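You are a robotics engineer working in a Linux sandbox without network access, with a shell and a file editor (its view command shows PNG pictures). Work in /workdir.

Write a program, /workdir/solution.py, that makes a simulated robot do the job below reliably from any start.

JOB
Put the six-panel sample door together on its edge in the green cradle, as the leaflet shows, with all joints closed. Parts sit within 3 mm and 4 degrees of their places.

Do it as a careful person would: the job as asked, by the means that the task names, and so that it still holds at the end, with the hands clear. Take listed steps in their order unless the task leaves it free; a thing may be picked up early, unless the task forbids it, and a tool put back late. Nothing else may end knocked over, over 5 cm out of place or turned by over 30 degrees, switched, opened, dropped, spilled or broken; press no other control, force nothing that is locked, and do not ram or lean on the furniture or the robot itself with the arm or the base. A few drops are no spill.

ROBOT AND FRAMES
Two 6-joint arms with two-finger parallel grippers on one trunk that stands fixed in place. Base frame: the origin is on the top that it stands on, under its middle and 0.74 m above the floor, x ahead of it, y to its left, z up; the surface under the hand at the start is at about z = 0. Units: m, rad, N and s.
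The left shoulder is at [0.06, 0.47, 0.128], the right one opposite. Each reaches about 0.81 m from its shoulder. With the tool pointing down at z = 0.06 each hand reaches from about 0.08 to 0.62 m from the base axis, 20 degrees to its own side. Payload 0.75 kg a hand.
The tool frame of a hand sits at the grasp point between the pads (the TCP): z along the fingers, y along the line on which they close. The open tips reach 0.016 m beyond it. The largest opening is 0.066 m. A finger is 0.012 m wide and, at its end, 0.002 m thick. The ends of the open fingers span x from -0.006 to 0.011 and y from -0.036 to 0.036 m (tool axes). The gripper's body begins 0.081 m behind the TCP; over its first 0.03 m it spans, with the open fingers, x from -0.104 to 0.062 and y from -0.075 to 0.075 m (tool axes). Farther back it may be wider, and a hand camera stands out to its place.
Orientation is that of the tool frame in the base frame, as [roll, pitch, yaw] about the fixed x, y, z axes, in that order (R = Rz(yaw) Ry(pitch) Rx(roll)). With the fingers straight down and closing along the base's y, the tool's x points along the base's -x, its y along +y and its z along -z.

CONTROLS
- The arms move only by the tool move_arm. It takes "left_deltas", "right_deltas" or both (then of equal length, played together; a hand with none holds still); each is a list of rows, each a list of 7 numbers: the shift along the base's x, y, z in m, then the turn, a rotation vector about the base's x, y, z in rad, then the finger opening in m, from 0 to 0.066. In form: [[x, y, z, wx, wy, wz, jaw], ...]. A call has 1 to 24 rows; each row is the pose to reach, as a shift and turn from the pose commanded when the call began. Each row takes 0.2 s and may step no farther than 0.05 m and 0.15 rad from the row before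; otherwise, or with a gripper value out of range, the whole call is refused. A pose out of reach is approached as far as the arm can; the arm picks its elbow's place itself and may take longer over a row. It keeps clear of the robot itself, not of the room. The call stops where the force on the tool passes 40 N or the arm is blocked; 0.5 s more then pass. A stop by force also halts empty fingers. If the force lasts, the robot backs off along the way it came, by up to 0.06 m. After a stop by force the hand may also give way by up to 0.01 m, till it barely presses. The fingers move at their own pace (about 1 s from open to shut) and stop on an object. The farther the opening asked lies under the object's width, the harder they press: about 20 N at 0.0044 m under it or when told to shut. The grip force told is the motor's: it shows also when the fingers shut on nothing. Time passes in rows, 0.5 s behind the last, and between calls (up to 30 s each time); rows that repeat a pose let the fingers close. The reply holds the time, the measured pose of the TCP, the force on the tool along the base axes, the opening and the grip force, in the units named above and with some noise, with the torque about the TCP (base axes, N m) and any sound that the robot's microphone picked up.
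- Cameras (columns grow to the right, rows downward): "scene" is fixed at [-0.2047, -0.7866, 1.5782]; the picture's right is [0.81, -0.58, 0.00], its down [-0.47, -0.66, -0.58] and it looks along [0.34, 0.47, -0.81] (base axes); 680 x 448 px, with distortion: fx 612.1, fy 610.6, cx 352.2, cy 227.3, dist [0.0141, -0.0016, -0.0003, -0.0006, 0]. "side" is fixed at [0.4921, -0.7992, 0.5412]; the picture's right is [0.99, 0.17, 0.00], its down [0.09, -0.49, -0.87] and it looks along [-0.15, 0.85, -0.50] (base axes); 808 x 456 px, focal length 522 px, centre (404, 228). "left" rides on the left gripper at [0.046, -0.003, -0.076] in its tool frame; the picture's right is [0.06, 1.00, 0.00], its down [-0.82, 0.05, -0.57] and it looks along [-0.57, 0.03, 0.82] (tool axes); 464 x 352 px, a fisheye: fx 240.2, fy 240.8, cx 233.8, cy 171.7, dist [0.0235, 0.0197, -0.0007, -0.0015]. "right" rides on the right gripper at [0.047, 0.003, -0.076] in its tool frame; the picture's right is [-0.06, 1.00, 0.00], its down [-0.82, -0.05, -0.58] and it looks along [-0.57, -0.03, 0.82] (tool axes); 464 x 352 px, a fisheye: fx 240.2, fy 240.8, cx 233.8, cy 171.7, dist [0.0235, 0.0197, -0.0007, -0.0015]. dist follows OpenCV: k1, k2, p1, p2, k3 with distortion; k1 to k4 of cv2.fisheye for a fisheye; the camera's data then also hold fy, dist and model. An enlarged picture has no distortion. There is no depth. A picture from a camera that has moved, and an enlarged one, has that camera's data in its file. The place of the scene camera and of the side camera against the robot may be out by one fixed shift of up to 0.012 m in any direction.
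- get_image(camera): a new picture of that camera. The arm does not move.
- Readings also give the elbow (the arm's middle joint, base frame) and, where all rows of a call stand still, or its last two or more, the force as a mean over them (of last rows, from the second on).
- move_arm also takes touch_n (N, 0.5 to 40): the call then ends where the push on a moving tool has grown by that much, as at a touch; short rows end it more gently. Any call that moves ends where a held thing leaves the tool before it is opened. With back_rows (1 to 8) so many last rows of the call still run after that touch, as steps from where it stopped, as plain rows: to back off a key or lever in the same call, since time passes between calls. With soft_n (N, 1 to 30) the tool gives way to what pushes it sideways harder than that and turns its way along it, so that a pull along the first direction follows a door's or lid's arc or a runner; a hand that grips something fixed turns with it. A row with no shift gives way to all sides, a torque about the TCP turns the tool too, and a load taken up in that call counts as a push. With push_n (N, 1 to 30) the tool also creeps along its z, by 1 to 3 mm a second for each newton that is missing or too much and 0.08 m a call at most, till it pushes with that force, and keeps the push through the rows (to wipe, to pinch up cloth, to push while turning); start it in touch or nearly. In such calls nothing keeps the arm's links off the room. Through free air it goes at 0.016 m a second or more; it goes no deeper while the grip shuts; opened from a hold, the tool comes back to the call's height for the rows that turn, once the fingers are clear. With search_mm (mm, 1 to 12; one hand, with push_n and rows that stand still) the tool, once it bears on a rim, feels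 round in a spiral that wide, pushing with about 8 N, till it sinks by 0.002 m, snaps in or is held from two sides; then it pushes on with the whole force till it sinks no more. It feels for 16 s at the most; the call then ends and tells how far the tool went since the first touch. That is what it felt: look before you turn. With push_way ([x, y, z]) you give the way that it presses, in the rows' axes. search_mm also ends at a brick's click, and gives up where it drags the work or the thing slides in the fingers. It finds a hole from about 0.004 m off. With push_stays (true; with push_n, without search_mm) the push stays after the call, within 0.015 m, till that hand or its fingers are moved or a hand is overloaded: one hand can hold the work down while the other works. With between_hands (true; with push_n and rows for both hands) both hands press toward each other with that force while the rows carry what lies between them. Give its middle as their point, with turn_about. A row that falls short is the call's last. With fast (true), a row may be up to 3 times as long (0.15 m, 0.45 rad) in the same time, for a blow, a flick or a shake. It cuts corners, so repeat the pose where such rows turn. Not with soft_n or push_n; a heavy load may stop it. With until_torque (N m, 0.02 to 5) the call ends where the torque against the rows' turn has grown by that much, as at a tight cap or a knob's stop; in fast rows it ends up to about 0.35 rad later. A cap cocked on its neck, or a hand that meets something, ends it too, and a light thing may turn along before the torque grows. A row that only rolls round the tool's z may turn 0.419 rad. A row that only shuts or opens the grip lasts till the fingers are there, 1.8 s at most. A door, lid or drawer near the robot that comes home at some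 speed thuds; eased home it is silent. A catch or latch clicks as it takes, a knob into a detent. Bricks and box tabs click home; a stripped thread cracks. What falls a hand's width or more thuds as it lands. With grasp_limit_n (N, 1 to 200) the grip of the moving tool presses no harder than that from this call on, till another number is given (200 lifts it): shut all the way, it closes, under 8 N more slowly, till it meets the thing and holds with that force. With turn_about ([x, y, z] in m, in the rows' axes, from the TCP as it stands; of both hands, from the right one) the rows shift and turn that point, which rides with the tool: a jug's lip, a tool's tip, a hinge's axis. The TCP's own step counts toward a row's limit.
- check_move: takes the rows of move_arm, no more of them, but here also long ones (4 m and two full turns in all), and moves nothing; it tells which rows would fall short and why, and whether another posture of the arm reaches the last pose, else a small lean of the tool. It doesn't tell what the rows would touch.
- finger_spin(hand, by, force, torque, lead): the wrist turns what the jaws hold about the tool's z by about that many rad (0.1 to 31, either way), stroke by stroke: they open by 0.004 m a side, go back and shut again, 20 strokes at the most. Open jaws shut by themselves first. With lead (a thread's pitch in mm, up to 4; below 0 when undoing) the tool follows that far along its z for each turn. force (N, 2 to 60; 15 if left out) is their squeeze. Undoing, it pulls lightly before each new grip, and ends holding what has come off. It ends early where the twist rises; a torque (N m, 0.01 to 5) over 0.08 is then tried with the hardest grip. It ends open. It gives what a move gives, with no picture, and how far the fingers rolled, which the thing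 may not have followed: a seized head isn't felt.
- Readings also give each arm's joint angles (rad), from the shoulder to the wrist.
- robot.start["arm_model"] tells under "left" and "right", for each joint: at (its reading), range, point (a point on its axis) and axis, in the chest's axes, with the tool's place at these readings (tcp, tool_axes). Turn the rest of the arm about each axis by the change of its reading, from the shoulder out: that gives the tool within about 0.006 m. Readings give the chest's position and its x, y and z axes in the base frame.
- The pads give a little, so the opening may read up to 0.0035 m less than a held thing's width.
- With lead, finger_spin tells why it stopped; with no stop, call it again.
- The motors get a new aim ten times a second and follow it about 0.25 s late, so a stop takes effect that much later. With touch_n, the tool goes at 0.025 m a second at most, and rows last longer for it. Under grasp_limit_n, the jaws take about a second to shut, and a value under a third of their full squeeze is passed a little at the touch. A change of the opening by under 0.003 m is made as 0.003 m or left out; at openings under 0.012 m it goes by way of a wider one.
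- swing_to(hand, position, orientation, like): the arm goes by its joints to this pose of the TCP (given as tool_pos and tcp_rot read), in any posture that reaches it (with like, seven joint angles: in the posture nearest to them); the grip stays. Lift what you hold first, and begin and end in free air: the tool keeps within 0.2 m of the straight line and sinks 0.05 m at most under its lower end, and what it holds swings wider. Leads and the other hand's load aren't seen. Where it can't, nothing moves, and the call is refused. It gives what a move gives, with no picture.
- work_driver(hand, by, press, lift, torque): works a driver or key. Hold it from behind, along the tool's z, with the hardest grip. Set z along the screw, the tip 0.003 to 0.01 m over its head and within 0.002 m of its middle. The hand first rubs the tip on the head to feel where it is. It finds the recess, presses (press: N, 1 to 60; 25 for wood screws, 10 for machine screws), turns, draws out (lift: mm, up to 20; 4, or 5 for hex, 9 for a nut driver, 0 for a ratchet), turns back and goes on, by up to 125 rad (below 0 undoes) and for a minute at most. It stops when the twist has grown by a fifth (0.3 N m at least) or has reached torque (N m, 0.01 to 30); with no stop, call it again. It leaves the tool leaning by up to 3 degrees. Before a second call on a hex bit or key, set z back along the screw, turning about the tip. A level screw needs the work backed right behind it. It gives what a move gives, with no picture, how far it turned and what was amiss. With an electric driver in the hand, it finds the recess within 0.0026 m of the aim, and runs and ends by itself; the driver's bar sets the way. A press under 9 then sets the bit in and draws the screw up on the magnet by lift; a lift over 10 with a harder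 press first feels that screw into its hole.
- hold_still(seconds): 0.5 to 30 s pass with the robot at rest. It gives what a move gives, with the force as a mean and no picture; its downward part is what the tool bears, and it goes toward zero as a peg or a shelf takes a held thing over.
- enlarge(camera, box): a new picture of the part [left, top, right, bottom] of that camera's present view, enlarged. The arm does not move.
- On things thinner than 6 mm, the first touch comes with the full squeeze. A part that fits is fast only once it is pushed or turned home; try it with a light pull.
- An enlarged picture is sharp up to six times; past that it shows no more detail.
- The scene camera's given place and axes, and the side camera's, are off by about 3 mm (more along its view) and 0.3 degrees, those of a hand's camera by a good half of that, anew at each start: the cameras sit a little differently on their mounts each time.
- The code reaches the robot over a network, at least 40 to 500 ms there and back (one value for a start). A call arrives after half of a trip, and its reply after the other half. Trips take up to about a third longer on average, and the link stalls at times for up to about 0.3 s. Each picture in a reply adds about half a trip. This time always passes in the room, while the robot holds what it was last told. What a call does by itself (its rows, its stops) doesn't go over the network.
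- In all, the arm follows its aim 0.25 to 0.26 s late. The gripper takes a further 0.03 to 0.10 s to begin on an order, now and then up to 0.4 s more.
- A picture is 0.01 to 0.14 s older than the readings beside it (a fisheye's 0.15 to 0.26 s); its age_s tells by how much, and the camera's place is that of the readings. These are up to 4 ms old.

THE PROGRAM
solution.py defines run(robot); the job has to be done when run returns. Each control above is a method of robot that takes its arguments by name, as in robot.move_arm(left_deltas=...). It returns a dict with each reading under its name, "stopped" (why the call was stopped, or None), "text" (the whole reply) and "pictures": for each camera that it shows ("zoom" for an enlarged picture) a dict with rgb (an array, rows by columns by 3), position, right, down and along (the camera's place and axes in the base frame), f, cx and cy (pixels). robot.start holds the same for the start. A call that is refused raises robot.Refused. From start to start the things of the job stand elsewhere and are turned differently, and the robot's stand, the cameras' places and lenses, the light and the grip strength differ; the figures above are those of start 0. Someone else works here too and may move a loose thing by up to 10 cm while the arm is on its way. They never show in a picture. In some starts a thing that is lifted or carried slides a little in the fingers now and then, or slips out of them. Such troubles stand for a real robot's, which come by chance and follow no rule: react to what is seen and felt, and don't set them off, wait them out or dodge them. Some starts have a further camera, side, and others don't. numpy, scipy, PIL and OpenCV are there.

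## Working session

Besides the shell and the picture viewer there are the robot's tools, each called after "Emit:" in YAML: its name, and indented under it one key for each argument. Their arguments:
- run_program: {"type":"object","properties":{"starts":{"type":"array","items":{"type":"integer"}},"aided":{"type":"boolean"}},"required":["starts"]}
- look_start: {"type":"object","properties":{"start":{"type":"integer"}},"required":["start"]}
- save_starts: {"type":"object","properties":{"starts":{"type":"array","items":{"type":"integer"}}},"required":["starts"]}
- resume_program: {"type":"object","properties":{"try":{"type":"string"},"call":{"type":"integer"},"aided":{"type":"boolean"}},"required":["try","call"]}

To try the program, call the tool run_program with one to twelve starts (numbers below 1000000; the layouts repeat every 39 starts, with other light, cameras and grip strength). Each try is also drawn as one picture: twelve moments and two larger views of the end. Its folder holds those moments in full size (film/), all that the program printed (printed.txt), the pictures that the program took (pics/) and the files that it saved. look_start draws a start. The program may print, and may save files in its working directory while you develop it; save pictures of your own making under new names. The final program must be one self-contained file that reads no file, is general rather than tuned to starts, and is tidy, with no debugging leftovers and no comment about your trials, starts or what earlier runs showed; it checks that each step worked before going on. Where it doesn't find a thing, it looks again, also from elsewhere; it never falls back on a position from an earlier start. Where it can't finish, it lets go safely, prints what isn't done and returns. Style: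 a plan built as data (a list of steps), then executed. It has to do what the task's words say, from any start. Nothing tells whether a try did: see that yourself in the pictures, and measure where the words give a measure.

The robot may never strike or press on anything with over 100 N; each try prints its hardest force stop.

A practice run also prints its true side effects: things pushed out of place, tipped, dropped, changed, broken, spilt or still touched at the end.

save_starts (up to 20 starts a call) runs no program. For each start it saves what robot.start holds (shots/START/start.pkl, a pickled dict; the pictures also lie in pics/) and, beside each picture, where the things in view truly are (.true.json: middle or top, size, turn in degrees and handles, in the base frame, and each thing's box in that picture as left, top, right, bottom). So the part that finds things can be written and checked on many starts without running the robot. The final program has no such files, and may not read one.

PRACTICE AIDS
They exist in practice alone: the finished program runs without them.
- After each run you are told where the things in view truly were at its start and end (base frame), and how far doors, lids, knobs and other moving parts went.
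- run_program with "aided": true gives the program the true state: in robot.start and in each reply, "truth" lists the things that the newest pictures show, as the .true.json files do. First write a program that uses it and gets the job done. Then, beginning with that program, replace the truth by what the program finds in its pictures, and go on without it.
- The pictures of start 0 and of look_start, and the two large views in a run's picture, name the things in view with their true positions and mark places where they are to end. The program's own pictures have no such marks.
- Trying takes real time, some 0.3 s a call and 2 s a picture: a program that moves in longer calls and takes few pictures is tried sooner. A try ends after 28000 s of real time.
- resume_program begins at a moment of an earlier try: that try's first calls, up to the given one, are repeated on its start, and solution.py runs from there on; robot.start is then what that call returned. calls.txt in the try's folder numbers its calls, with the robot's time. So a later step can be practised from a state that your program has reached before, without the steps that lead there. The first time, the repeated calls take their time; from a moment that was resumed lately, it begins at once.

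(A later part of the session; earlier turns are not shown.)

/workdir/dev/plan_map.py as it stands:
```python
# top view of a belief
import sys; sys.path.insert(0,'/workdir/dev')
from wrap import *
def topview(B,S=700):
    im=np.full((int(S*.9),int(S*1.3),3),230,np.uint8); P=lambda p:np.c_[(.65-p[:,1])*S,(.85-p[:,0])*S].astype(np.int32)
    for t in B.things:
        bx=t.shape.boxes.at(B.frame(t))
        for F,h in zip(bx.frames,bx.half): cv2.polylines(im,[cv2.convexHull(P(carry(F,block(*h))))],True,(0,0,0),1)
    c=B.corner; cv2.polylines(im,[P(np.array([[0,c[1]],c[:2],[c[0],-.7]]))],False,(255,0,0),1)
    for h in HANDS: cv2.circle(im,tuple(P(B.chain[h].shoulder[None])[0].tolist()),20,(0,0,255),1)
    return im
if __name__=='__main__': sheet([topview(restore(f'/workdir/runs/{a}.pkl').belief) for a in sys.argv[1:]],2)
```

Emit:
run_program:
  starts: [17,19,20,23,24,25,26,28,29,30,4,9]

```text
start 17: the program ran to its end; ended at 1613 s after 753 calls; force stops 0; side effects: none; picture: runs/025_start17/film.png
truly, at the start (base frame, m): door stile middle [0.202, 0.021, 0.01], turned -77.0 degrees; door stile middle [0.31, 0.033, 0.01], turned -87.0 degrees; end rail middle [0.267, 0.293, 0.01], turned -85.0 degrees; middle rail middle [0.399, 0.423, 0.01], turned -83.0 degrees; middle rail middle [0.35, 0.351, 0.01], turned -89.0 degrees; end rail middle [0.305, 0.501, 0.01], turned -78.0 degrees; long muntin middle [0.61, 0.357, 0.012], turned -84.0 degrees; short muntin middle [0.49, 0.522, 0.012], turned -51.0 degrees; long muntin middle [0.607, 0.504, 0.012], turned 154.0 degrees; large door panel middle [0.322, -0.345, 0.042], turned -112.0 degrees; small door panel middle [0.233, -0.309, 0.042], turned -112.0 degrees; large door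 panel middle [0.278, -0.327, 0.042], turned -112.0 degrees; large door panel middle [0.527, -0.321, 0.042], turned -102.0 degrees; small door panel middle [0.574, -0.332, 0.042], turned -102.0 degrees; large door panel middle [0.48, -0.311, 0.042], turned -102.0 degrees; panel rest middle [0.278, -0.327, 0.01], turned -112.0 degrees
truly, at the end (base frame, m): door stile middle [0.403, 0.021, 0.186], turned -90.0 degrees; door stile middle [0.403, 0.021, 0.028], turned -90.0 degrees; end rail middle [0.403, -0.161, 0.107], turned 90.0 degrees; middle rail middle [0.403, 0.065, 0.107], turned -90.0 degrees; middle rail middle [0.403, -0.023, 0.107], turned -90.0 degrees; end rail middle [0.403, 0.203, 0.107], turned -90.0 degrees; long muntin middle [0.403, -0.091, 0.107], turned 90.0 degrees; short muntin middle [0.403, 0.02, 0.107], turned 90.0 degrees; long muntin middle [0.403, 0.133, 0.107], turned 90.0 degrees; large door panel middle [0.403, -0.091, 0.069], turned 90.0 degrees; small door panel middle [0.403, 0.021, 0.144], turned 90.0 degrees; large door panel middle [0.403, 0.133, 0.069], turned -90.0 degrees; large door panel middle [0.403, 0.133, 0.144], turned -90.0 degrees; small door panel middle [0.403, 0.021, 0.069], turned -90.0 degrees; large door panel middle [0.403, -0.091, 0.144], turned -90.0 degrees; panel rest middle [0.281, -0.329, 0.01], turned -113.0 degrees
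doubtful []
calls 753 real 1466 cpu 76

start 19: the program ran to its end; ended at 1408 s after 769 calls; force stops 0; side effects: none; picture: runs/025_start19/film.png
truly, at the start (base frame, m): door stile middle [0.146, -0.006, 0.01], turned -82.0 degrees; door stile middle [0.25, -0.041, 0.01], turned -98.0 degrees; end rail middle [0.294, 0.223, 0.01], turned -77.0 degrees; middle rail middle [0.229, 0.371, 0.01], turned -93.0 degrees; middle rail middle [0.215, 0.305, 0.01], turned -99.0 degrees; end rail middle [0.254, 0.479, 0.01], turned -108.0 degrees; long muntin middle [0.461, 0.227, 0.012], turned 55.0 degrees; short muntin middle [0.393, 0.473, 0.012], turned -171.0 degrees; long muntin middle [0.465, 0.377, 0.012], turned 14.0 degrees; large door panel middle [0.295, -0.361, 0.042], turned -80.0 degrees; small door panel middle [0.2, -0.378, 0.042], turned -80.0 degrees; large door panel middle [0.247, -0.37, 0.042], turned -80.0 degrees; large door panel middle [0.482, -0.34, 0.042], turned -94.0 degrees; small door panel middle [0.53, -0.343, 0.042], turned -94.0 degrees; large door panel middle [0.435, -0.337, 0.042], turned -94.0 degrees; panel rest middle [0.247, -0.37, 0.01], turned -80.0 degrees
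truly, at the end (base frame, m): door stile middle [0.353, -0.03, 0.186], turned -90.0 degrees; door stile middle [0.353, -0.03, 0.028], turned -90.0 degrees; end rail middle [0.353, 0.153, 0.107], turned -90.0 degrees; middle rail middle [0.353, 0.015, 0.107], turned -90.0 degrees; middle rail middle [0.353, -0.073, 0.107], turned -90.0 degrees; end rail middle [0.353, -0.211, 0.107], turned 90.0 degrees; long muntin middle [0.353, -0.141, 0.107], turned -90.0 degrees; short muntin middle [0.353, -0.029, 0.107], turned -90.0 degrees; long muntin middle [0.353, 0.083, 0.107], turned 90.0 degrees; large door panel middle [0.353, 0.083, 0.069], turned 90.0 degrees; small door panel middle [0.354, -0.029, 0.144], turned 90.0 degrees; large door panel middle [0.353, -0.141, 0.144], turned 90.0 degrees; large door panel middle [0.353, 0.083, 0.144], turned -90.0 degrees; small door panel middle [0.353, -0.03, 0.069], turned -90.0 degrees; large door panel middle [0.353, -0.141, 0.069], turned 90.0 degrees; panel rest middle [0.245, -0.37, 0.01], turned -80.0 degrees
doubtful []
calls 769 real 1301 cpu 80

start 20: the program ran to its end; ended at 1513 s after 824 calls; force stops 0; side effects: none; picture: runs/025_start20/film.png
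truly, at the start (base frame, m): door stile middle [0.231, -0.001, 0.01], turned -89.0 degrees; door stile middle [0.32, -0.003, 0.01], turned -95.0 degrees; end rail middle [0.335, 0.243, 0.01], turned -95.0 degrees; middle rail middle [0.37, 0.375, 0.01], turned -81.0 degrees; middle rail middle [0.28, 0.304, 0.01], turned -93.0 degrees; end rail middle [0.387, 0.478, 0.01], turned -78.0 degrees; long muntin middle [0.497, 0.147, 0.012], turned -95.0 degrees; short muntin middle [0.595, 0.31, 0.012], turned -136.0 degrees; long muntin middle [0.509, 0.239, 0.012], turned 1.0 degrees; large door panel middle [0.307, -0.406, 0.042], turned -104.0 degrees; small door panel middle [0.214, -0.382, 0.042], turned -104.0 degrees; large door panel middle [0.261, -0.394, 0.042], turned -104.0 degrees; large door panel middle [0.575, -0.367, 0.042], turned -91.0 degrees; small door panel middle [0.623, -0.368, 0.042], turned -91.0 degrees; large door panel middle [0.527, -0.367, 0.042], turned -91.0 degrees; panel rest middle [0.261, -0.394, 0.01], turned -104.0 degrees
truly, at the end (base frame, m): door stile middle [0.403, -0.03, 0.186], turned -90.0 degrees; door stile middle [0.403, -0.03, 0.028], turned -90.0 degrees; end rail middle [0.403, -0.212, 0.107], turned 89.0 degrees; middle rail middle [0.403, 0.014, 0.107], turned -90.0 degrees; middle rail middle [0.403, -0.074, 0.107], turned -90.0 degrees; end rail middle [0.403, 0.152, 0.107], turned -90.0 degrees; long muntin middle [0.403, -0.142, 0.107], turned 90.0 degrees; short muntin middle [0.403, -0.03, 0.107], turned 90.0 degrees; long muntin middle [0.403, 0.082, 0.107], turned -90.0 degrees; large door panel middle [0.403, -0.143, 0.069], turned 90.0 degrees; small door panel middle [0.403, -0.03, 0.069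], turned -90.0 degrees; large door panel middle [0.403, 0.081, 0.069], turned -90.0 degrees; large door panel middle [0.403, -0.141, 0.144], turned -90.0 degrees; small door panel middle [0.403, -0.03, 0.144], turned -90.0 degrees; large door panel middle [0.403, 0.082, 0.144], turned -90.0 degrees; panel rest middle [0.264, -0.396, 0.01], turned -107.0 degrees
doubtful []
calls 824 real 1429 cpu 92

start 23: the program ran to its end; ended at 2192 s after 1031 calls; force stops 0; side effects: none; picture: runs/025_start23/film.png
truly, at the start (base frame, m): door stile middle [0.16, -0.061, 0.01], turned -78.0 degrees; door stile middle [0.263, -0.025, 0.01], turned -89.0 degrees; end rail middle [0.201, 0.215, 0.01], turned -91.0 degrees; middle rail middle [0.233, 0.37, 0.01], turned -76.0 degrees; middle rail middle [0.273, 0.285, 0.01], turned -88.0 degrees; end rail middle [0.336, 0.442, 0.01], turned -88.0 degrees; long muntin middle [0.46, 0.109, 0.012], turned 136.0 degrees; short muntin middle [0.571, 0.315, 0.012], turned 101.0 degrees; long muntin middle [0.461, -0.045, 0.012], turned -45.0 degrees; large door panel middle [0.301, -0.348, 0.042], turned -92.0 degrees; small door panel middle [0.205, -0.345, 0.042], turned -92.0 degrees; large door panel middle [0.253, -0.347, 0.042], turned -92.0 degrees; large door panel middle [0.438, -0.389, 0.042], turned -65.0 degrees; small door panel middle [0.482, -0.369, 0.042], turned -65.0 degrees; large door panel middle [0.395, -0.409, 0.042], turned -65.0 degrees; panel rest middle [0.253, -0.347, 0.01], turned -92.0 degrees
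truly, at the end (base frame, m): door stile middle [0.16, -0.061, 0.01], turned -78.0 degrees; door stile middle [0.263, -0.025, 0.01], turned -89.0 degrees; end rail middle [0.201, 0.215, 0.01], turned -91.0 degrees; middle rail middle [0.233, 0.37, 0.01], turned -76.0 degrees; middle rail middle [0.273, 0.285, 0.01], turned -88.0 degrees; end rail middle [0.336, 0.442, 0.01], turned -88.0 degrees; long muntin middle [0.46, 0.109, 0.012], turned 136.0 degrees; short muntin middle [0.571, 0.315, 0.012], turned 101.0 degrees; long muntin middle [0.461, -0.045, 0.012], turned -45.0 degrees; large door panel middle [0.301, -0.348, 0.042], turned -92.0 degrees; small door panel middle [0.205, -0.345, 0.042], turned -92.0 degrees; large door panel middle [0.253, -0.347, 0.042], turned -92.0 degrees; large door panel middle [0.438, -0.389, 0.042], turned -65.0 degrees; small door panel middle [0.482, -0.369, 0.042], turned -65.0 degrees; large door panel middle [0.395, -0.409, 0.042], turned -65.0 degrees; panel rest middle [0.438, -0.389, 0.01], turned -65.0 degrees
ERR bottom stile Trouble('not found: end rail')
calls 1031 real 1662 cpu 317

start 24: the program ran to its end; ended at 1487 s after 797 calls; force stops 0; side effects: none; picture: runs/025_start24/film.png
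truly, at the start (base frame, m): door stile middle [0.256, 0.003, 0.01], turned -92.0 degrees; door stile middle [0.32, -0.004, 0.01], turned -89.0 degrees; end rail middle [0.385, 0.288, 0.01], turned -96.0 degrees; middle rail middle [0.264, 0.404, 0.01], turned -86.0 degrees; middle rail middle [0.194, 0.243, 0.01], turned -85.0 degrees; end rail middle [0.292, 0.522, 0.01], turned -102.0 degrees; long muntin middle [0.606, 0.36, 0.012], turned -118.0 degrees; short muntin middle [0.51, 0.202, 0.012], turned -62.0 degrees; long muntin middle [0.454, 0.428, 0.012], turned 113.0 degrees; large door panel middle [0.294, -0.332, 0.042], turned -108.0 degrees; small door panel middle [0.203, -0.302, 0.042], turned -108.0 degrees; large door panel middle [0.249, -0.317, 0.042], turned -108.0 degrees; large door panel middle [0.474, -0.352, 0.042], turned -58.0 degrees; small door panel middle [0.514, -0.326, 0.042], turned -58.0 degrees; large door panel middle [0.433, -0.377, 0.042], turned -58.0 degrees; panel rest middle [0.249, -0.317, 0.01], turned -108.0 degrees
truly, at the end (base frame, m): door stile middle [0.403, 0.021, 0.186], turned -90.0 degrees; door stile middle [0.403, 0.02, 0.028], turned -90.0 degrees; end rail middle [0.403, -0.162, 0.107], turned 90.0 degrees; middle rail middle [0.403, -0.023, 0.107], turned -90.0 degrees; middle rail middle [0.403, 0.064, 0.107], turned -90.0 degrees; end rail middle [0.403, 0.203, 0.107], turned -90.0 degrees; long muntin middle [0.403, -0.092, 0.107], turned -90.0 degrees; short muntin middle [0.403, 0.021, 0.107], turned -90.0 degrees; long muntin middle [0.403, 0.133, 0.107], turned -90.0 degrees; large door panel middle [0.403, 0.133, 0.144], turned -90.0 degrees; small door panel middle [0.403, 0.021, 0.069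], turned 90.0 degrees; large door panel middle [0.403, -0.091, 0.144], turned 90.0 degrees; large door panel middle [0.403, -0.092, 0.069], turned 90.0 degrees; small door panel middle [0.403, 0.021, 0.144], turned 90.0 degrees; large door panel middle [0.403, 0.133, 0.069], turned -90.0 degrees; panel rest middle [0.474, -0.351, 0.01], turned -58.0 degrees
doubtful []
calls 797 real 1365 cpu 83

start 25: the program ran to its end; ended at 1392 s after 767 calls; force stops 0; side effects: none; picture: runs/025_start25/film.png
truly, at the start (base frame, m): door stile middle [0.204, -0.051, 0.01], turned -94.0 degrees; door stile middle [0.289, -0.044, 0.01], turned -95.0 degrees; end rail middle [0.255, 0.228, 0.01], turned -85.0 degrees; middle rail middle [0.33, 0.356, 0.01], turned -93.0 degrees; middle rail middle [0.337, 0.297, 0.01], turned -86.0 degrees; end rail middle [0.259, 0.468, 0.01], turned -128.0 degrees; long muntin middle [0.566, 0.462, 0.012], turned -7.0 degrees; short muntin middle [0.456, 0.449, 0.012], turned 123.0 degrees; long muntin middle [0.524, -0.017, 0.012], turned -103.0 degrees; large door panel middle [0.314, -0.349, 0.042], turned -73.0 degrees; small door panel middle [0.222, -0.378, 0.042], turned -73.0 degrees; large door panel middle [0.268, -0.364, 0.042], turned -73.0 degrees; large door panel middle [0.498, -0.344, 0.042], turned -73.0 degrees; small door panel middle [0.543, -0.329, 0.042], turned -73.0 degrees; large door panel middle [0.452, -0.358, 0.042], turned -73.0 degrees; panel rest middle [0.268, -0.364, 0.01], turned -73.0 degrees
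truly, at the end (base frame, m): door stile middle [0.404, -0.029, 0.186], turned -90.0 degrees; door stile middle [0.403, -0.029, 0.028], turned -90.0 degrees; end rail middle [0.403, 0.153, 0.107], turned -90.0 degrees; middle rail middle [0.403, 0.015, 0.107], turned -90.0 degrees; middle rail middle [0.404, -0.073, 0.107], turned -90.0 degrees; end rail middle [0.404, -0.211, 0.107], turned 90.0 degrees; long muntin middle [0.403, 0.083, 0.107], turned -90.0 degrees; short muntin middle [0.404, -0.029, 0.107], turned -90.0 degrees; long muntin middle [0.404, -0.141, 0.107], turned -90.0 degrees; large door panel middle [0.403, 0.083, 0.069], turned 90.0 degrees; small door panel middle [0.404, -0.029, 0.144], turned 90.0 degrees; large door panel middle [0.404, -0.141, 0.144], turned 90.0 degrees; large door panel middle [0.403, 0.084, 0.144], turned -90.0 degrees; small door panel middle [0.404, -0.029, 0.069], turned -90.0 degrees; large door panel middle [0.404, -0.141, 0.069], turned -90.0 degrees; panel rest middle [0.267, -0.365, 0.01], turned -74.0 degrees
doubtful []
calls 767 real 1323 cpu 79

start 26: the program ran to its end; ended at 1416 s after 854 calls; force stops 0; side effects: none; picture: runs/025_start26/film.png
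truly, at the start (base frame, m): door stile middle [0.222, 0.022, 0.01], turned -98.0 degrees; door stile middle [0.319, 0.033, 0.01], turned -91.0 degrees; end rail middle [0.3, 0.276, 0.01], turned -88.0 degrees; middle rail middle [0.313, 0.438, 0.01], turned -87.0 degrees; middle rail middle [0.348, 0.354, 0.01], turned -87.0 degrees; end rail middle [0.289, 0.516, 0.01], turned -83.0 degrees; long muntin middle [0.52, 0.362, 0.012], turned -109.0 degrees; short muntin middle [0.616, 0.386, 0.012], turned -2.0 degrees; long muntin middle [0.473, 0.541, 0.012], turned -69.0 degrees; large door panel middle [0.322, -0.29, 0.042], turned -95.0 degrees; small door panel middle [0.226, -0.282, 0.042], turned -95.0 degrees; large door panel middle [0.274, -0.286, 0.042], turned -95.0 degrees; large door panel middle [0.498, -0.343, 0.042], turned -93.0 degrees; small door panel middle [0.546, -0.345, 0.042], turned -93.0 degrees; large door panel middle [0.45, -0.341, 0.042], turned -93.0 degrees; panel rest middle [0.274, -0.286, 0.01], turned -95.0 degrees
truly, at the end (base frame, m): door stile middle [0.403, 0.02, 0.186], turned -90.0 degrees; door stile middle [0.403, 0.02, 0.028], turned -90.0 degrees; end rail middle [0.403, 0.202, 0.107], turned -90.0 degrees; middle rail middle [0.403, -0.024, 0.107], turned -90.0 degrees; middle rail middle [0.403, 0.064, 0.107], turned -90.0 degrees; end rail middle [0.403, -0.162, 0.107], turned 90.0 degrees; long muntin middle [0.403, -0.092, 0.107], turned 90.0 degrees; short muntin middle [0.403, 0.02, 0.107], turned -90.0 degrees; long muntin middle [0.403, 0.133, 0.107], turned 90.0 degrees; large door panel middle [0.403, -0.092, 0.069], turned 90.0 degrees; small door panel middle [0.403, 0.02, 0.069], turned 90.0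 degrees; large door panel middle [0.403, 0.133, 0.069], turned -90.0 degrees; large door panel middle [0.403, -0.091, 0.144], turned -90.0 degrees; small door panel middle [0.403, 0.021, 0.144], turned -90.0 degrees; large door panel middle [0.403, 0.133, 0.144], turned -90.0 degrees; panel rest middle [0.275, -0.286, 0.01], turned -95.0 degrees
doubtful []
calls 854 real 1383 cpu 81

start 28: the program ran to its end; ended at 1436 s after 748 calls; force stops 0; side effects: none; picture: runs/025_start28/film.png
truly, at the start (base frame, m): door stile middle [0.205, -0.011, 0.01], turned -77.0 degrees; door stile middle [0.302, 0.021, 0.01], turned -90.0 degrees; end rail middle [0.358, 0.281, 0.01], turned -81.0 degrees; middle rail middle [0.262, 0.414, 0.01], turned -86.0 degrees; middle rail middle [0.313, 0.351, 0.01], turned -90.0 degrees; end rail middle [0.348, 0.527, 0.01], turned -118.0 degrees; long muntin middle [0.47, 0.393, 0.012], turned -85.0 degrees; short muntin middle [0.48, 0.54, 0.012], turned 107.0 degrees; long muntin middle [0.516, 0.252, 0.012], turned -94.0 degrees; large door panel middle [0.292, -0.339, 0.042], turned -117.0 degrees; small door panel middle [0.206, -0.296, 0.042], turned -117.0 degrees; large door panel middle [0.249, -0.317, 0.042], turned -117.0 degrees; large door panel middle [0.445, -0.282, 0.042], turned -76.0 degrees; small door panel middle [0.492, -0.271, 0.042], turned -76.0 degrees; large door panel middle [0.399, -0.294, 0.042], turned -76.0 degrees; panel rest middle [0.445, -0.282, 0.01], turned -76.0 degrees
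truly, at the end (base frame, m): door stile middle [0.403, 0.021, 0.186], turned -90.0 degrees; door stile middle [0.403, 0.021, 0.028], turned -90.0 degrees; end rail middle [0.403, 0.203, 0.107], turned -90.0 degrees; middle rail middle [0.403, -0.023, 0.107], turned -90.0 degrees; middle rail middle [0.403, 0.065, 0.107], turned -90.0 degrees; end rail middle [0.403, -0.161, 0.107], turned 90.0 degrees; long muntin middle [0.403, 0.133, 0.107], turned -90.0 degrees; short muntin middle [0.403, 0.021, 0.107], turned -90.0 degrees; long muntin middle [0.403, -0.091, 0.107], turned 90.0 degrees; large door panel middle [0.403, -0.09, 0.144], turned -90.0 degrees; small door panel middle [0.403, 0.021, 0.069], turned 90.0 degrees; large door panel middle [0.403, 0.133, 0.069], turned -90.0 degrees; large door panel middle [0.403, -0.091, 0.069], turned -90.0 degrees; small door panel middle [0.403, 0.021, 0.144], turned -90.0 degrees; large door panel middle [0.403, 0.133, 0.144], turned -90.0 degrees; panel rest middle [0.248, -0.317, 0.01], turned -117.0 degrees
doubtful []
calls 748 real 1330 cpu 74

start 29: the program ran to its end; ended at 343 s after 173 calls; force stops 0; side effects: none; picture: runs/025_start29/film.png
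truly, at the start (base frame, m): door stile middle [0.248, -0.022, 0.01], turned -91.0 degrees; door stile middle [0.31, -0.059, 0.01], turned -87.0 degrees; end rail middle [0.332, 0.229, 0.01], turned -86.0 degrees; middle rail middle [0.246, 0.353, 0.01], turned -87.0 degrees; middle rail middle [0.338, 0.297, 0.01], turned -91.0 degrees; end rail middle [0.297, 0.451, 0.01], turned -82.0 degrees; long muntin middle [0.613, 0.406, 0.012], turned 29.0 degrees; short muntin middle [0.493, 0.137, 0.012], turned 92.0 degrees; long muntin middle [0.474, 0.297, 0.012], turned -108.0 degrees; large door panel middle [0.322, -0.361, 0.042], turned -86.0 degrees; small door panel middle [0.226, -0.367, 0.042], turned -86.0 degrees; large door panel middle [0.274, -0.364, 0.042], turned -86.0 degrees; large door panel middle [0.541, -0.359, 0.042], turned -95.0 degrees; small door panel middle [0.589, -0.363, 0.042], turned -95.0 degrees; large door panel middle [0.493, -0.355, 0.042], turned -95.0 degrees; panel rest middle [0.274, -0.364, 0.01], turned -86.0 degrees
truly, at the end (base frame, m): door stile middle [0.248, -0.022, 0.01], turned -91.0 degrees; door stile middle [0.403, -0.03, 0.028], turned -90.0 degrees; end rail middle [0.403, 0.152, 0.107], turned -88.0 degrees; middle rail middle [0.246, 0.353, 0.01], turned -87.0 degrees; middle rail middle [0.246, 0.308, 0.01], turned -91.0 degrees; end rail middle [0.297, 0.451, 0.01], turned -82.0 degrees; long muntin middle [0.613, 0.406, 0.012], turned 29.0 degrees; short muntin middle [0.493, 0.137, 0.012], turned 92.0 degrees; long muntin middle [0.474, 0.297, 0.012], turned -108.0 degrees; large door panel middle [0.322, -0.361, 0.042], turned -86.0 degrees; small door panel middle [0.226, -0.367, 0.042], turned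 -86.0 degrees; large door panel middle [0.274, -0.364, 0.042], turned -86.0 degrees; large door panel middle [0.541, -0.359, 0.042], turned -95.0 degrees; small door panel middle [0.589, -0.363, 0.042], turned -95.0 degrees; large door panel middle [0.493, -0.355, 0.042], turned -95.0 degrees; panel rest middle [0.274, -0.364, 0.01], turned -86.0 degrees
ERR left middle rail Trouble('no middle rail lies so that it can be taken and fitted')
calls 173 real 336 cpu 37

start 30: the program ran to its end; ended at 384 s after 214 calls; force stops 0; side effects: none; picture: runs/025_start30/film.png
truly, at the start (base frame, m): door stile middle [0.211, -0.006, 0.01], turned -84.0 degrees; door stile middle [0.312, -0.001, 0.01], turned -88.0 degrees; end rail middle [0.227, 0.273, 0.01], turned -107.0 degrees; middle rail middle [0.257, 0.406, 0.01], turned -90.0 degrees; middle rail middle [0.313, 0.351, 0.01], turned -90.0 degrees; end rail middle [0.268, 0.496, 0.01], turned -106.0 degrees; long muntin middle [0.51, 0.533, 0.012], turned 41.0 degrees; short muntin middle [0.412, 0.277, 0.012], turned -27.0 degrees; long muntin middle [0.498, 0.182, 0.012], turned -173.0 degrees; large door panel middle [0.294, -0.337, 0.042], turned -99.0 degrees; small door panel middle [0.199, -0.321, 0.042], turned -99.0 degrees; large door panel middle [0.247, -0.329, 0.042], turned -99.0 degrees; large door panel middle [0.441, -0.349, 0.042], turned -75.0 degrees; small door panel middle [0.487, -0.336, 0.042], turned -75.0 degrees; large door panel middle [0.394, -0.362, 0.042], turned -75.0 degrees; panel rest middle [0.247, -0.329, 0.01], turned -99.0 degrees
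truly, at the end (base frame, m): door stile middle [0.211, -0.006, 0.01], turned -84.0 degrees; door stile middle [0.403, 0.02, 0.028], turned -90.0 degrees; end rail middle [0.403, 0.202, 0.107], turned -89.0 degrees; middle rail middle [0.402, 0.064, 0.107], turned -90.0 degrees; middle rail middle [0.646, 0.32, 0.01], turned -10.0 degrees; end rail middle [0.268, 0.496, 0.01], turned -106.0 degrees; long muntin middle [0.51, 0.533, 0.012], turned 41.0 degrees; short muntin middle [0.412, 0.277, 0.012], turned -27.0 degrees; long muntin middle [0.498, 0.182, 0.012], turned -173.0 degrees; large door panel middle [0.294, -0.337, 0.042], turned -99.0 degrees; small door panel middle [0.199, -0.321, 0.042], turned -99.0 degrees; large door panel middle [0.247, -0.329, 0.042], turned -99.0 degrees; large door panel middle [0.441, -0.349, 0.042], turned -75.0 degrees; small door panel middle [0.487, -0.336, 0.042], turned -75.0 degrees; large door panel middle [0.394, -0.362, 0.042], turned -75.0 degrees; panel rest middle [0.441, -0.349, 0.01], turned -75.0 degrees
ERR right middle rail Trouble('no middle rail lies so that it can be taken and fitted')
calls 214 real 380 cpu 36

start 4: the program ran to its end; ended at 927 s after 543 calls; force stops 0; side effects: none; picture: runs/025_start4/film.png
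truly, at the start (base frame, m): door stile middle [0.213, -0.022, 0.01], turned -80.0 degrees; door stile middle [0.32, 0.024, 0.01], turned -93.0 degrees; end rail middle [0.285, 0.273, 0.01], turned -87.0 degrees; middle rail middle [0.305, 0.44, 0.01], turned -81.0 degrees; middle rail middle [0.266, 0.351, 0.01], turned -95.0 degrees; end rail middle [0.286, 0.527, 0.01], turned -90.0 degrees; long muntin middle [0.498, 0.295, 0.012], turned -105.0 degrees; short muntin middle [0.446, 0.475, 0.012], turned -179.0 degrees; long muntin middle [0.589, 0.311, 0.012], turned 120.0 degrees; large door panel middle [0.347, -0.338, 0.042], turned -82.0 degrees; small door panel middle [0.252, -0.351, 0.042], turned -82.0 degrees; large door panel middle [0.299, -0.344, 0.042], turned -82.0 degrees; large door panel middle [0.495, -0.33, 0.042], turned -65.0 degrees; small door panel middle [0.539, -0.31, 0.042], turned -65.0 degrees; large door panel middle [0.452, -0.351, 0.042], turned -65.0 degrees; panel rest middle [0.299, -0.344, 0.01], turned -82.0 degrees
truly, at the end (base frame, m): door stile middle [0.213, -0.022, 0.01], turned -80.0 degrees; door stile middle [0.403, 0.02, 0.028], turned -90.0 degrees; end rail middle [0.403, 0.202, 0.107], turned -90.0 degrees; middle rail middle [0.403, 0.064, 0.107], turned -90.0 degrees; middle rail middle [0.403, -0.024, 0.107], turned -90.0 degrees; end rail middle [0.403, -0.162, 0.107], turned 90.0 degrees; long muntin middle [0.403, 0.132, 0.107], turned -90.0 degrees; short muntin middle [0.522, 0.168, 0.012], turned 105.0 degrees; long muntin middle [0.589, 0.311, 0.012], turned 120.0 degrees; large door panel middle [0.403, 0.132, 0.069], turned -90.0 degrees; small door panel middle [0.403, 0.02, 0.069], turned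 -90.0 degrees; large door panel middle [0.298, -0.344, 0.042], turned -82.0 degrees; large door panel middle [0.403, -0.092, 0.069], turned 90.0 degrees; small door panel middle [0.538, -0.311, 0.042], turned -65.0 degrees; large door panel middle [0.451, -0.351, 0.042], turned -65.0 degrees; panel rest middle [0.298, -0.344, 0.01], turned -82.0 degrees
ERR middle muntin Trouble('no short muntin lies so that it can be taken and fitted')
calls 543 real 865 cpu 78

start 9: the program ran to its end; ended at 2074 s after 1093 calls; force stops 0; side effects: none; picture: runs/025_start9/film.png
truly, at the start (base frame, m): door stile middle [0.202, -0.011, 0.01], turned -79.0 degrees; door stile middle [0.321, -0.047, 0.01], turned -94.0 degrees; end rail middle [0.271, 0.241, 0.01], turned -88.0 degrees; middle rail middle [0.292, 0.361, 0.01], turned -95.0 degrees; middle rail middle [0.321, 0.3, 0.01], turned -88.0 degrees; end rail middle [0.279, 0.441, 0.01], turned -80.0 degrees; long muntin middle [0.499, 0.148, 0.012], turned 61.0 degrees; short muntin middle [0.6, 0.378, 0.012], turned -84.0 degrees; long muntin middle [0.491, 0.309, 0.012], turned -41.0 degrees; large door panel middle [0.337, -0.336, 0.042], turned -87.0 degrees; small door panel middle [0.241, -0.341, 0.042], turned -87.0 degrees; large door panel middle [0.289, -0.338, 0.042], turned -87.0 degrees; large door panel middle [0.547, -0.357, 0.042], turned -67.0 degrees; small door panel middle [0.592, -0.339, 0.042], turned -67.0 degrees; large door panel middle [0.503, -0.376, 0.042], turned -67.0 degrees; panel rest middle [0.289, -0.338, 0.01], turned -87.0 degrees
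truly, at the end (base frame, m): door stile middle [0.202, -0.011, 0.01], turned -79.0 degrees; door stile middle [0.403, -0.03, 0.028], turned -90.0 degrees; end rail middle [0.403, -0.212, 0.107], turned 88.0 degrees; middle rail middle [0.403, 0.014, 0.107], turned -90.0 degrees; middle rail middle [0.403, -0.075, 0.107], turned -90.0 degrees; end rail middle [0.403, 0.151, 0.107], turned -88.0 degrees; long muntin middle [0.499, 0.148, 0.012], turned 61.0 degrees; short muntin middle [0.6, 0.378, 0.012], turned -84.0 degrees; long muntin middle [0.491, 0.309, 0.012], turned -41.0 degrees; large door panel middle [0.336, -0.336, 0.042], turned -87.0 degrees; small door panel middle [0.242, -0.341, 0.042], turned -87.0 degrees; large door panel middle [0.289, -0.339, 0.042], turned -87.0 degrees; large door panel middle [0.546, -0.358, 0.042], turned -68.0 degrees; small door panel middle [0.591, -0.34, 0.042], turned -68.0 degrees; large door panel middle [0.262, -0.282, 0.049], turned 32.0 degrees; panel rest middle [0.289, -0.339, 0.01], turned -87.0 degrees
ERR lower left panel Trouble('not found: large panel')
calls 1093 real 1556 cpu 166
```

```bash
cd /workdir; python dev/top.py '025*' | cut -c1-900; grep -h -E "LOST|FOUND" runs/025_start{4,9,29,30}/log.txt | cut -c1-100
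```

```text
025_start17  |0@0 SPlH. |1@107 Pl. |2@151 Pl. |3@184 Pl. |4@220 PlH... |5@287 PrH.. |6@345 Pr.. |7@386 Pr.. |8@425 Pl.. |9@469 Pl.. |10@512 PlH.. |11@572 Pr.. |12@610 Pr.. |13@649 Pr.. |14@687 PlH. end@752
025_start19  |0@0 SPlH. |1@111 Pl. |2@156 Pl<lost middle rail@165>RPl. |3@208 Pl. |4@245 PlH. |5@299 PrH.. |6@357 Pr.. |7@398 Pr.. |8@438 Pl.. |9@478 Pl.. |10@520 PlH.. |11@583 Pr.. |12@621 Pr.. |13@659 Pr.. |14@698 PlH. end@767
025_start20  |0@0 SPlH. |1@107 Pl. |2@148 Pl<DROP@160><lost middle rail@160>RPl. |3@202 Pl... |4@254 PlH. |5@304 PrH... |6@368 Pr.. |7@404 Pr.. |8@443 Pl.. |9@484 Pl.. |10@527 PlH<DROP@560><lost long muntin@560>RPr<lost long muntin@570>RPr.. |11@623 Pr.. |12@662 Pr.. |13@700 Pr.. |14@738 PlH... end@822
025_start23  |0@0 S<not found: end rail@115>S<not found: end rail@218>S<not found: end rail@319>S<not found: end rail@421>S<not found: end rail@521>S<not found: end rail@622>S<not found: end rail@724>S<not found: end rail@827>S<not found: end rail@930>S<not found: end rail@1030> end@1030
025_start24  |0@0 SPlH. |1@111 Pl<DROP@134><lost end rail@134>RPl. |2@183 Pl. |3@216 Pl. |4@251 PlH. |5@306 PrH... |6@368 Pr.. |7@409 Pr.. |8@447 Pl.. |9@489 PlH.. |10@548 PlH.. |11@608 Pr.. |12@646 Pr.. |13@687 Pr.. |14@727 PlH. end@796
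025_start25  |0@0 SPlH. |1@113 <lost middle rail@116>RPl. |2@171 Pl. |3@204 Pl. |4@238 PlH. |5@292 PrH.. |6@350 Pr.. |7@393 Pr.. |8@430 Pl.. |9@476 Pl.. |10@521 Pr.. |11@564 Pr.. |12@607 Pr.. |13@647 Pr.. |14@686 PlH... end@766
025_start26  |0@0 SPlH. |1@107 Pl. |2@152 Pl. |3@187 Pl.. |4@228 PlH........<nogo@339>. |5@360 PrH.. |6@420 Pr... |7@468 Pr.. |8@511 Pl.. |9@556 Pl.. |10@601 PlH.. |11@664 Pr.. |12@706 Pr.. |13@748 Pr.. |14@788 PlH. end@852
025_start28  |0@0 SPlH. |1@111 Pl.. |2@164 Pl. |3@198 Pl. |4@232 PlH. |5@286 PrH.. |6@342 Pr..<right None ['heard: thud'] F [-1.4 0.3 -1.4]@376> |7@379 Pr..<right None ['heard: thud'] F [-1.1 -1.5 -1.0]@413> |8@418 Pl.. |9@461 Pl.. |10@505 PlH.. |11@563 Pr.. |12@605 Pr.. |13@642 Pr.. |14@684 PlH. end@746
025_start29  |0@0 SPlH. |1@111 Pl. |2@155 Pl<lost middle rail@164>R<nopick@172> end@172
025_start30  |0@0 SPlH. |1@112 Pl. |2@157 Pl<DROP@172><lost middle rail@172>RPl. |3@213 <nopick@213> end@213
025_start4  |0@0 SPlH. |1@115 Pl. |2@157 Pl. |3@192 Pl. |4@227 PlH. |5@283 PrH.. |6@341 Pr.. |7@382 Pr.<nogo@413>HH..<right None ['heard: thud'] F [0.8 2.3 1.0]@472> |8@475 Pl.. |9@518 Pl<DROP@532><lost short muntin@532>R<nopick@542> end@542
025_start9  |0@0 SPlH.. |1@124 Pl. |2@167 Pl. |3@208 Pl. |4@242 PlH.. |5@300 Pr<lost large panel@304>RPr<lost small panel@314>RPrH<DROP@335><lost large panel@335>RS<not found: large panel@441>S<not found: large panel@548>S<not found: large panel@659>S<not found: large panel@769>S<not found: large panel@884>S<not found: large panel@994>S<not found: large panel@1092> end@1092
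 532  887.2 LOST short muntin [401 43 268]
 542  910.5 FOUND short muntin [405 21 113] up [0.02 0.25 0.97]
 304  522.7 LOST large panel [349 -341 39]
 310  532.4 FOUND large panel [348 -335 37] up [0.02 0.02 1.00]
 314  553.4 LOST small panel [599 -337 42]
 320  562.1 FOUND small panel [597 -336 42] up [0.08 -0.01 1.00]
 335  596.9 LOST large panel [291 -141 404]
 164  319.4 LOST middle rail [338 294 10]
 172  331.8 FOUND middle rail [246 306 10] up [-0.02 -1.00 0.01]
 172  309.6 LOST middle rail [482 247 293]
 182  325.8 FOUND middle rail [645 320 9] up [0.01 -1.00 0.02]
```

```bash
cd /workdir; python dev/plan_map.py 025_start23/ck/0x 025_start29/ck/2x 025_start30/ck/3x 025_start4/ck/9x; cp /tmp/m.png /tmp/m1.png; ls runs/025_start23 runs/025_start23/pics | head -40 | tr '\n' ' '; cat dev/t_search.py
```

```text
runs/025_start23: calls.txt ck film film.png log.txt pics printed.txt rec.pkl solution.py  runs/025_start23/pics: 000_left.json 000_left.png 000_right.json 000_right.png 000_scene.json 000_scene.png 000_side.json 000_side.png 004_zoom.json 004_zoom.png 006_zoom.json 006_zoom.png 009_zoom.json 009_zoom.png 011_zoom.json 011_zoom.png 014_zoom.json 014_zoom.png 016_zoom.json 016_zoom.png 019_zoom.json 019_zoom.png 021_zoom.json 021_zoom.png 025_zoom.json 025_zoom.png 028_zoom.json 028_zoom.png import os; os.environ['OMP_NUM_THREADS']='1'; os.environ['OPENBLAS_NUM_THREADS']='1'
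import sys,pickle,glob; sys.path.insert(0,'/workdir/dev')
from belief0 import *
cv2.setNumThreads(1)
def compare(B,s):
    TB=true_bodies(s); pairs=[]
    for k,T in TB:
        c=[t for t in B.things if t.kind==k]
        if not c: pairs.append((k,T,None)); continue
        pairs.append((k,T,min(c,key=lambda t:np.linalg.norm(t.frame[:3,3]-T[:3,3]))))
    ok=[(T[:2,3],t.frame[:2,3]) for k,T,t in pairs if t and np.linalg.norm(t.frame[:3,3]-T[:3,3])<.03]
    a=np.array([p[0]@[1,1j] for p in ok]); b=np.array([p[1]@[1,1j] for p in ok]); r=((a-a.mean())*np.conj(b-b.mean())).sum(); r/=abs(r)
    sh=a.mean()-r*b.mean(); G=pose([sh.real,sh.imag,0])@spin(EZ,np.degrees(np.angle(r))); worst=np.zeros(6); bad=[]
    for k,T,t in pairs:
        if t is None: bad.append(k+' missing'); continue
        e=min((gap(G@t.frame@S,T) for S in HALF_TURNS),key=lambda e:np.linalg.norm(e[3:]))/spread(1,1)
        if np.abs(e[:3]).max()>3 or np.abs(e[3:]).max()>4: bad.append((k,e.round(1).tolist()))
        else: worst=np.maximum(worst,np.abs(e))
    return f'gauge {(a-b).mean()*1e3:.1f} {np.degrees(np.angle(r)):.2f} worst {worst.round(1)} BAD {bad}'
def overlay(B,views):
    ims=[]
    for v in views:
        f=v.recall(B.copy()).fit(v.picture,range(len(B.things)))
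        ims.append(draw(v.picture,f.edges,f.matched) if f else v.picture.rgb.astype(np.uint8))
    return ims
if __name__=='__main__':
  for s in eval(sys.argv[1]):
    st,pics=pickle.load(open(glob.glob(f'/workdir/runs/*_start{s}/survey.pkl')[-1],'rb')); B=Belief(st); views=[]; t0=time.time()
    for p,a,o in pics:
        p.rgb=p.rgb.astype(np.float32); B.angles=dict(a); B.angles[p.hand]=B.chain[p.hand].solve(p.frame@inverse(B.mount[p.hand]))[0]; B.opening=o; views.append(View(B,p))
    S=Search(B,views); lack=S.everything(); S.walls()
    L=[t for t in B.things if t.kind=='leaflet']; C=[t for t in B.things if t.kind=='cradle']
    print(s,round(time.time()-t0),lack,B.corner[:2]*1e3,'leaf',L and (L[0].frame[:2,3]*1e3,(turn_of(L[0].frame)[2]/DEG).round(1)),compare(B,s),flush=True)
    pickle.dump(B,open(f'/workdir/dev/beliefs/{s}.pkl','wb'))
    if len(sys.argv)>2:
        if sys.argv[2]=='o': sheet(overlay(B,views),5)
        else:
            B.things=[t for t in B.things if t.kind in('cradle',)]
            sheet([np.repeat((np.clip(S.chart(k,h)[0]*g,0,1)*255).astype(np.uint8)[::-1,::-1,None],3,2) for k,h,g in(('wood',.011,1),('paper',.002,1),('wall',0,10),('green',.012,1))],2)
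```

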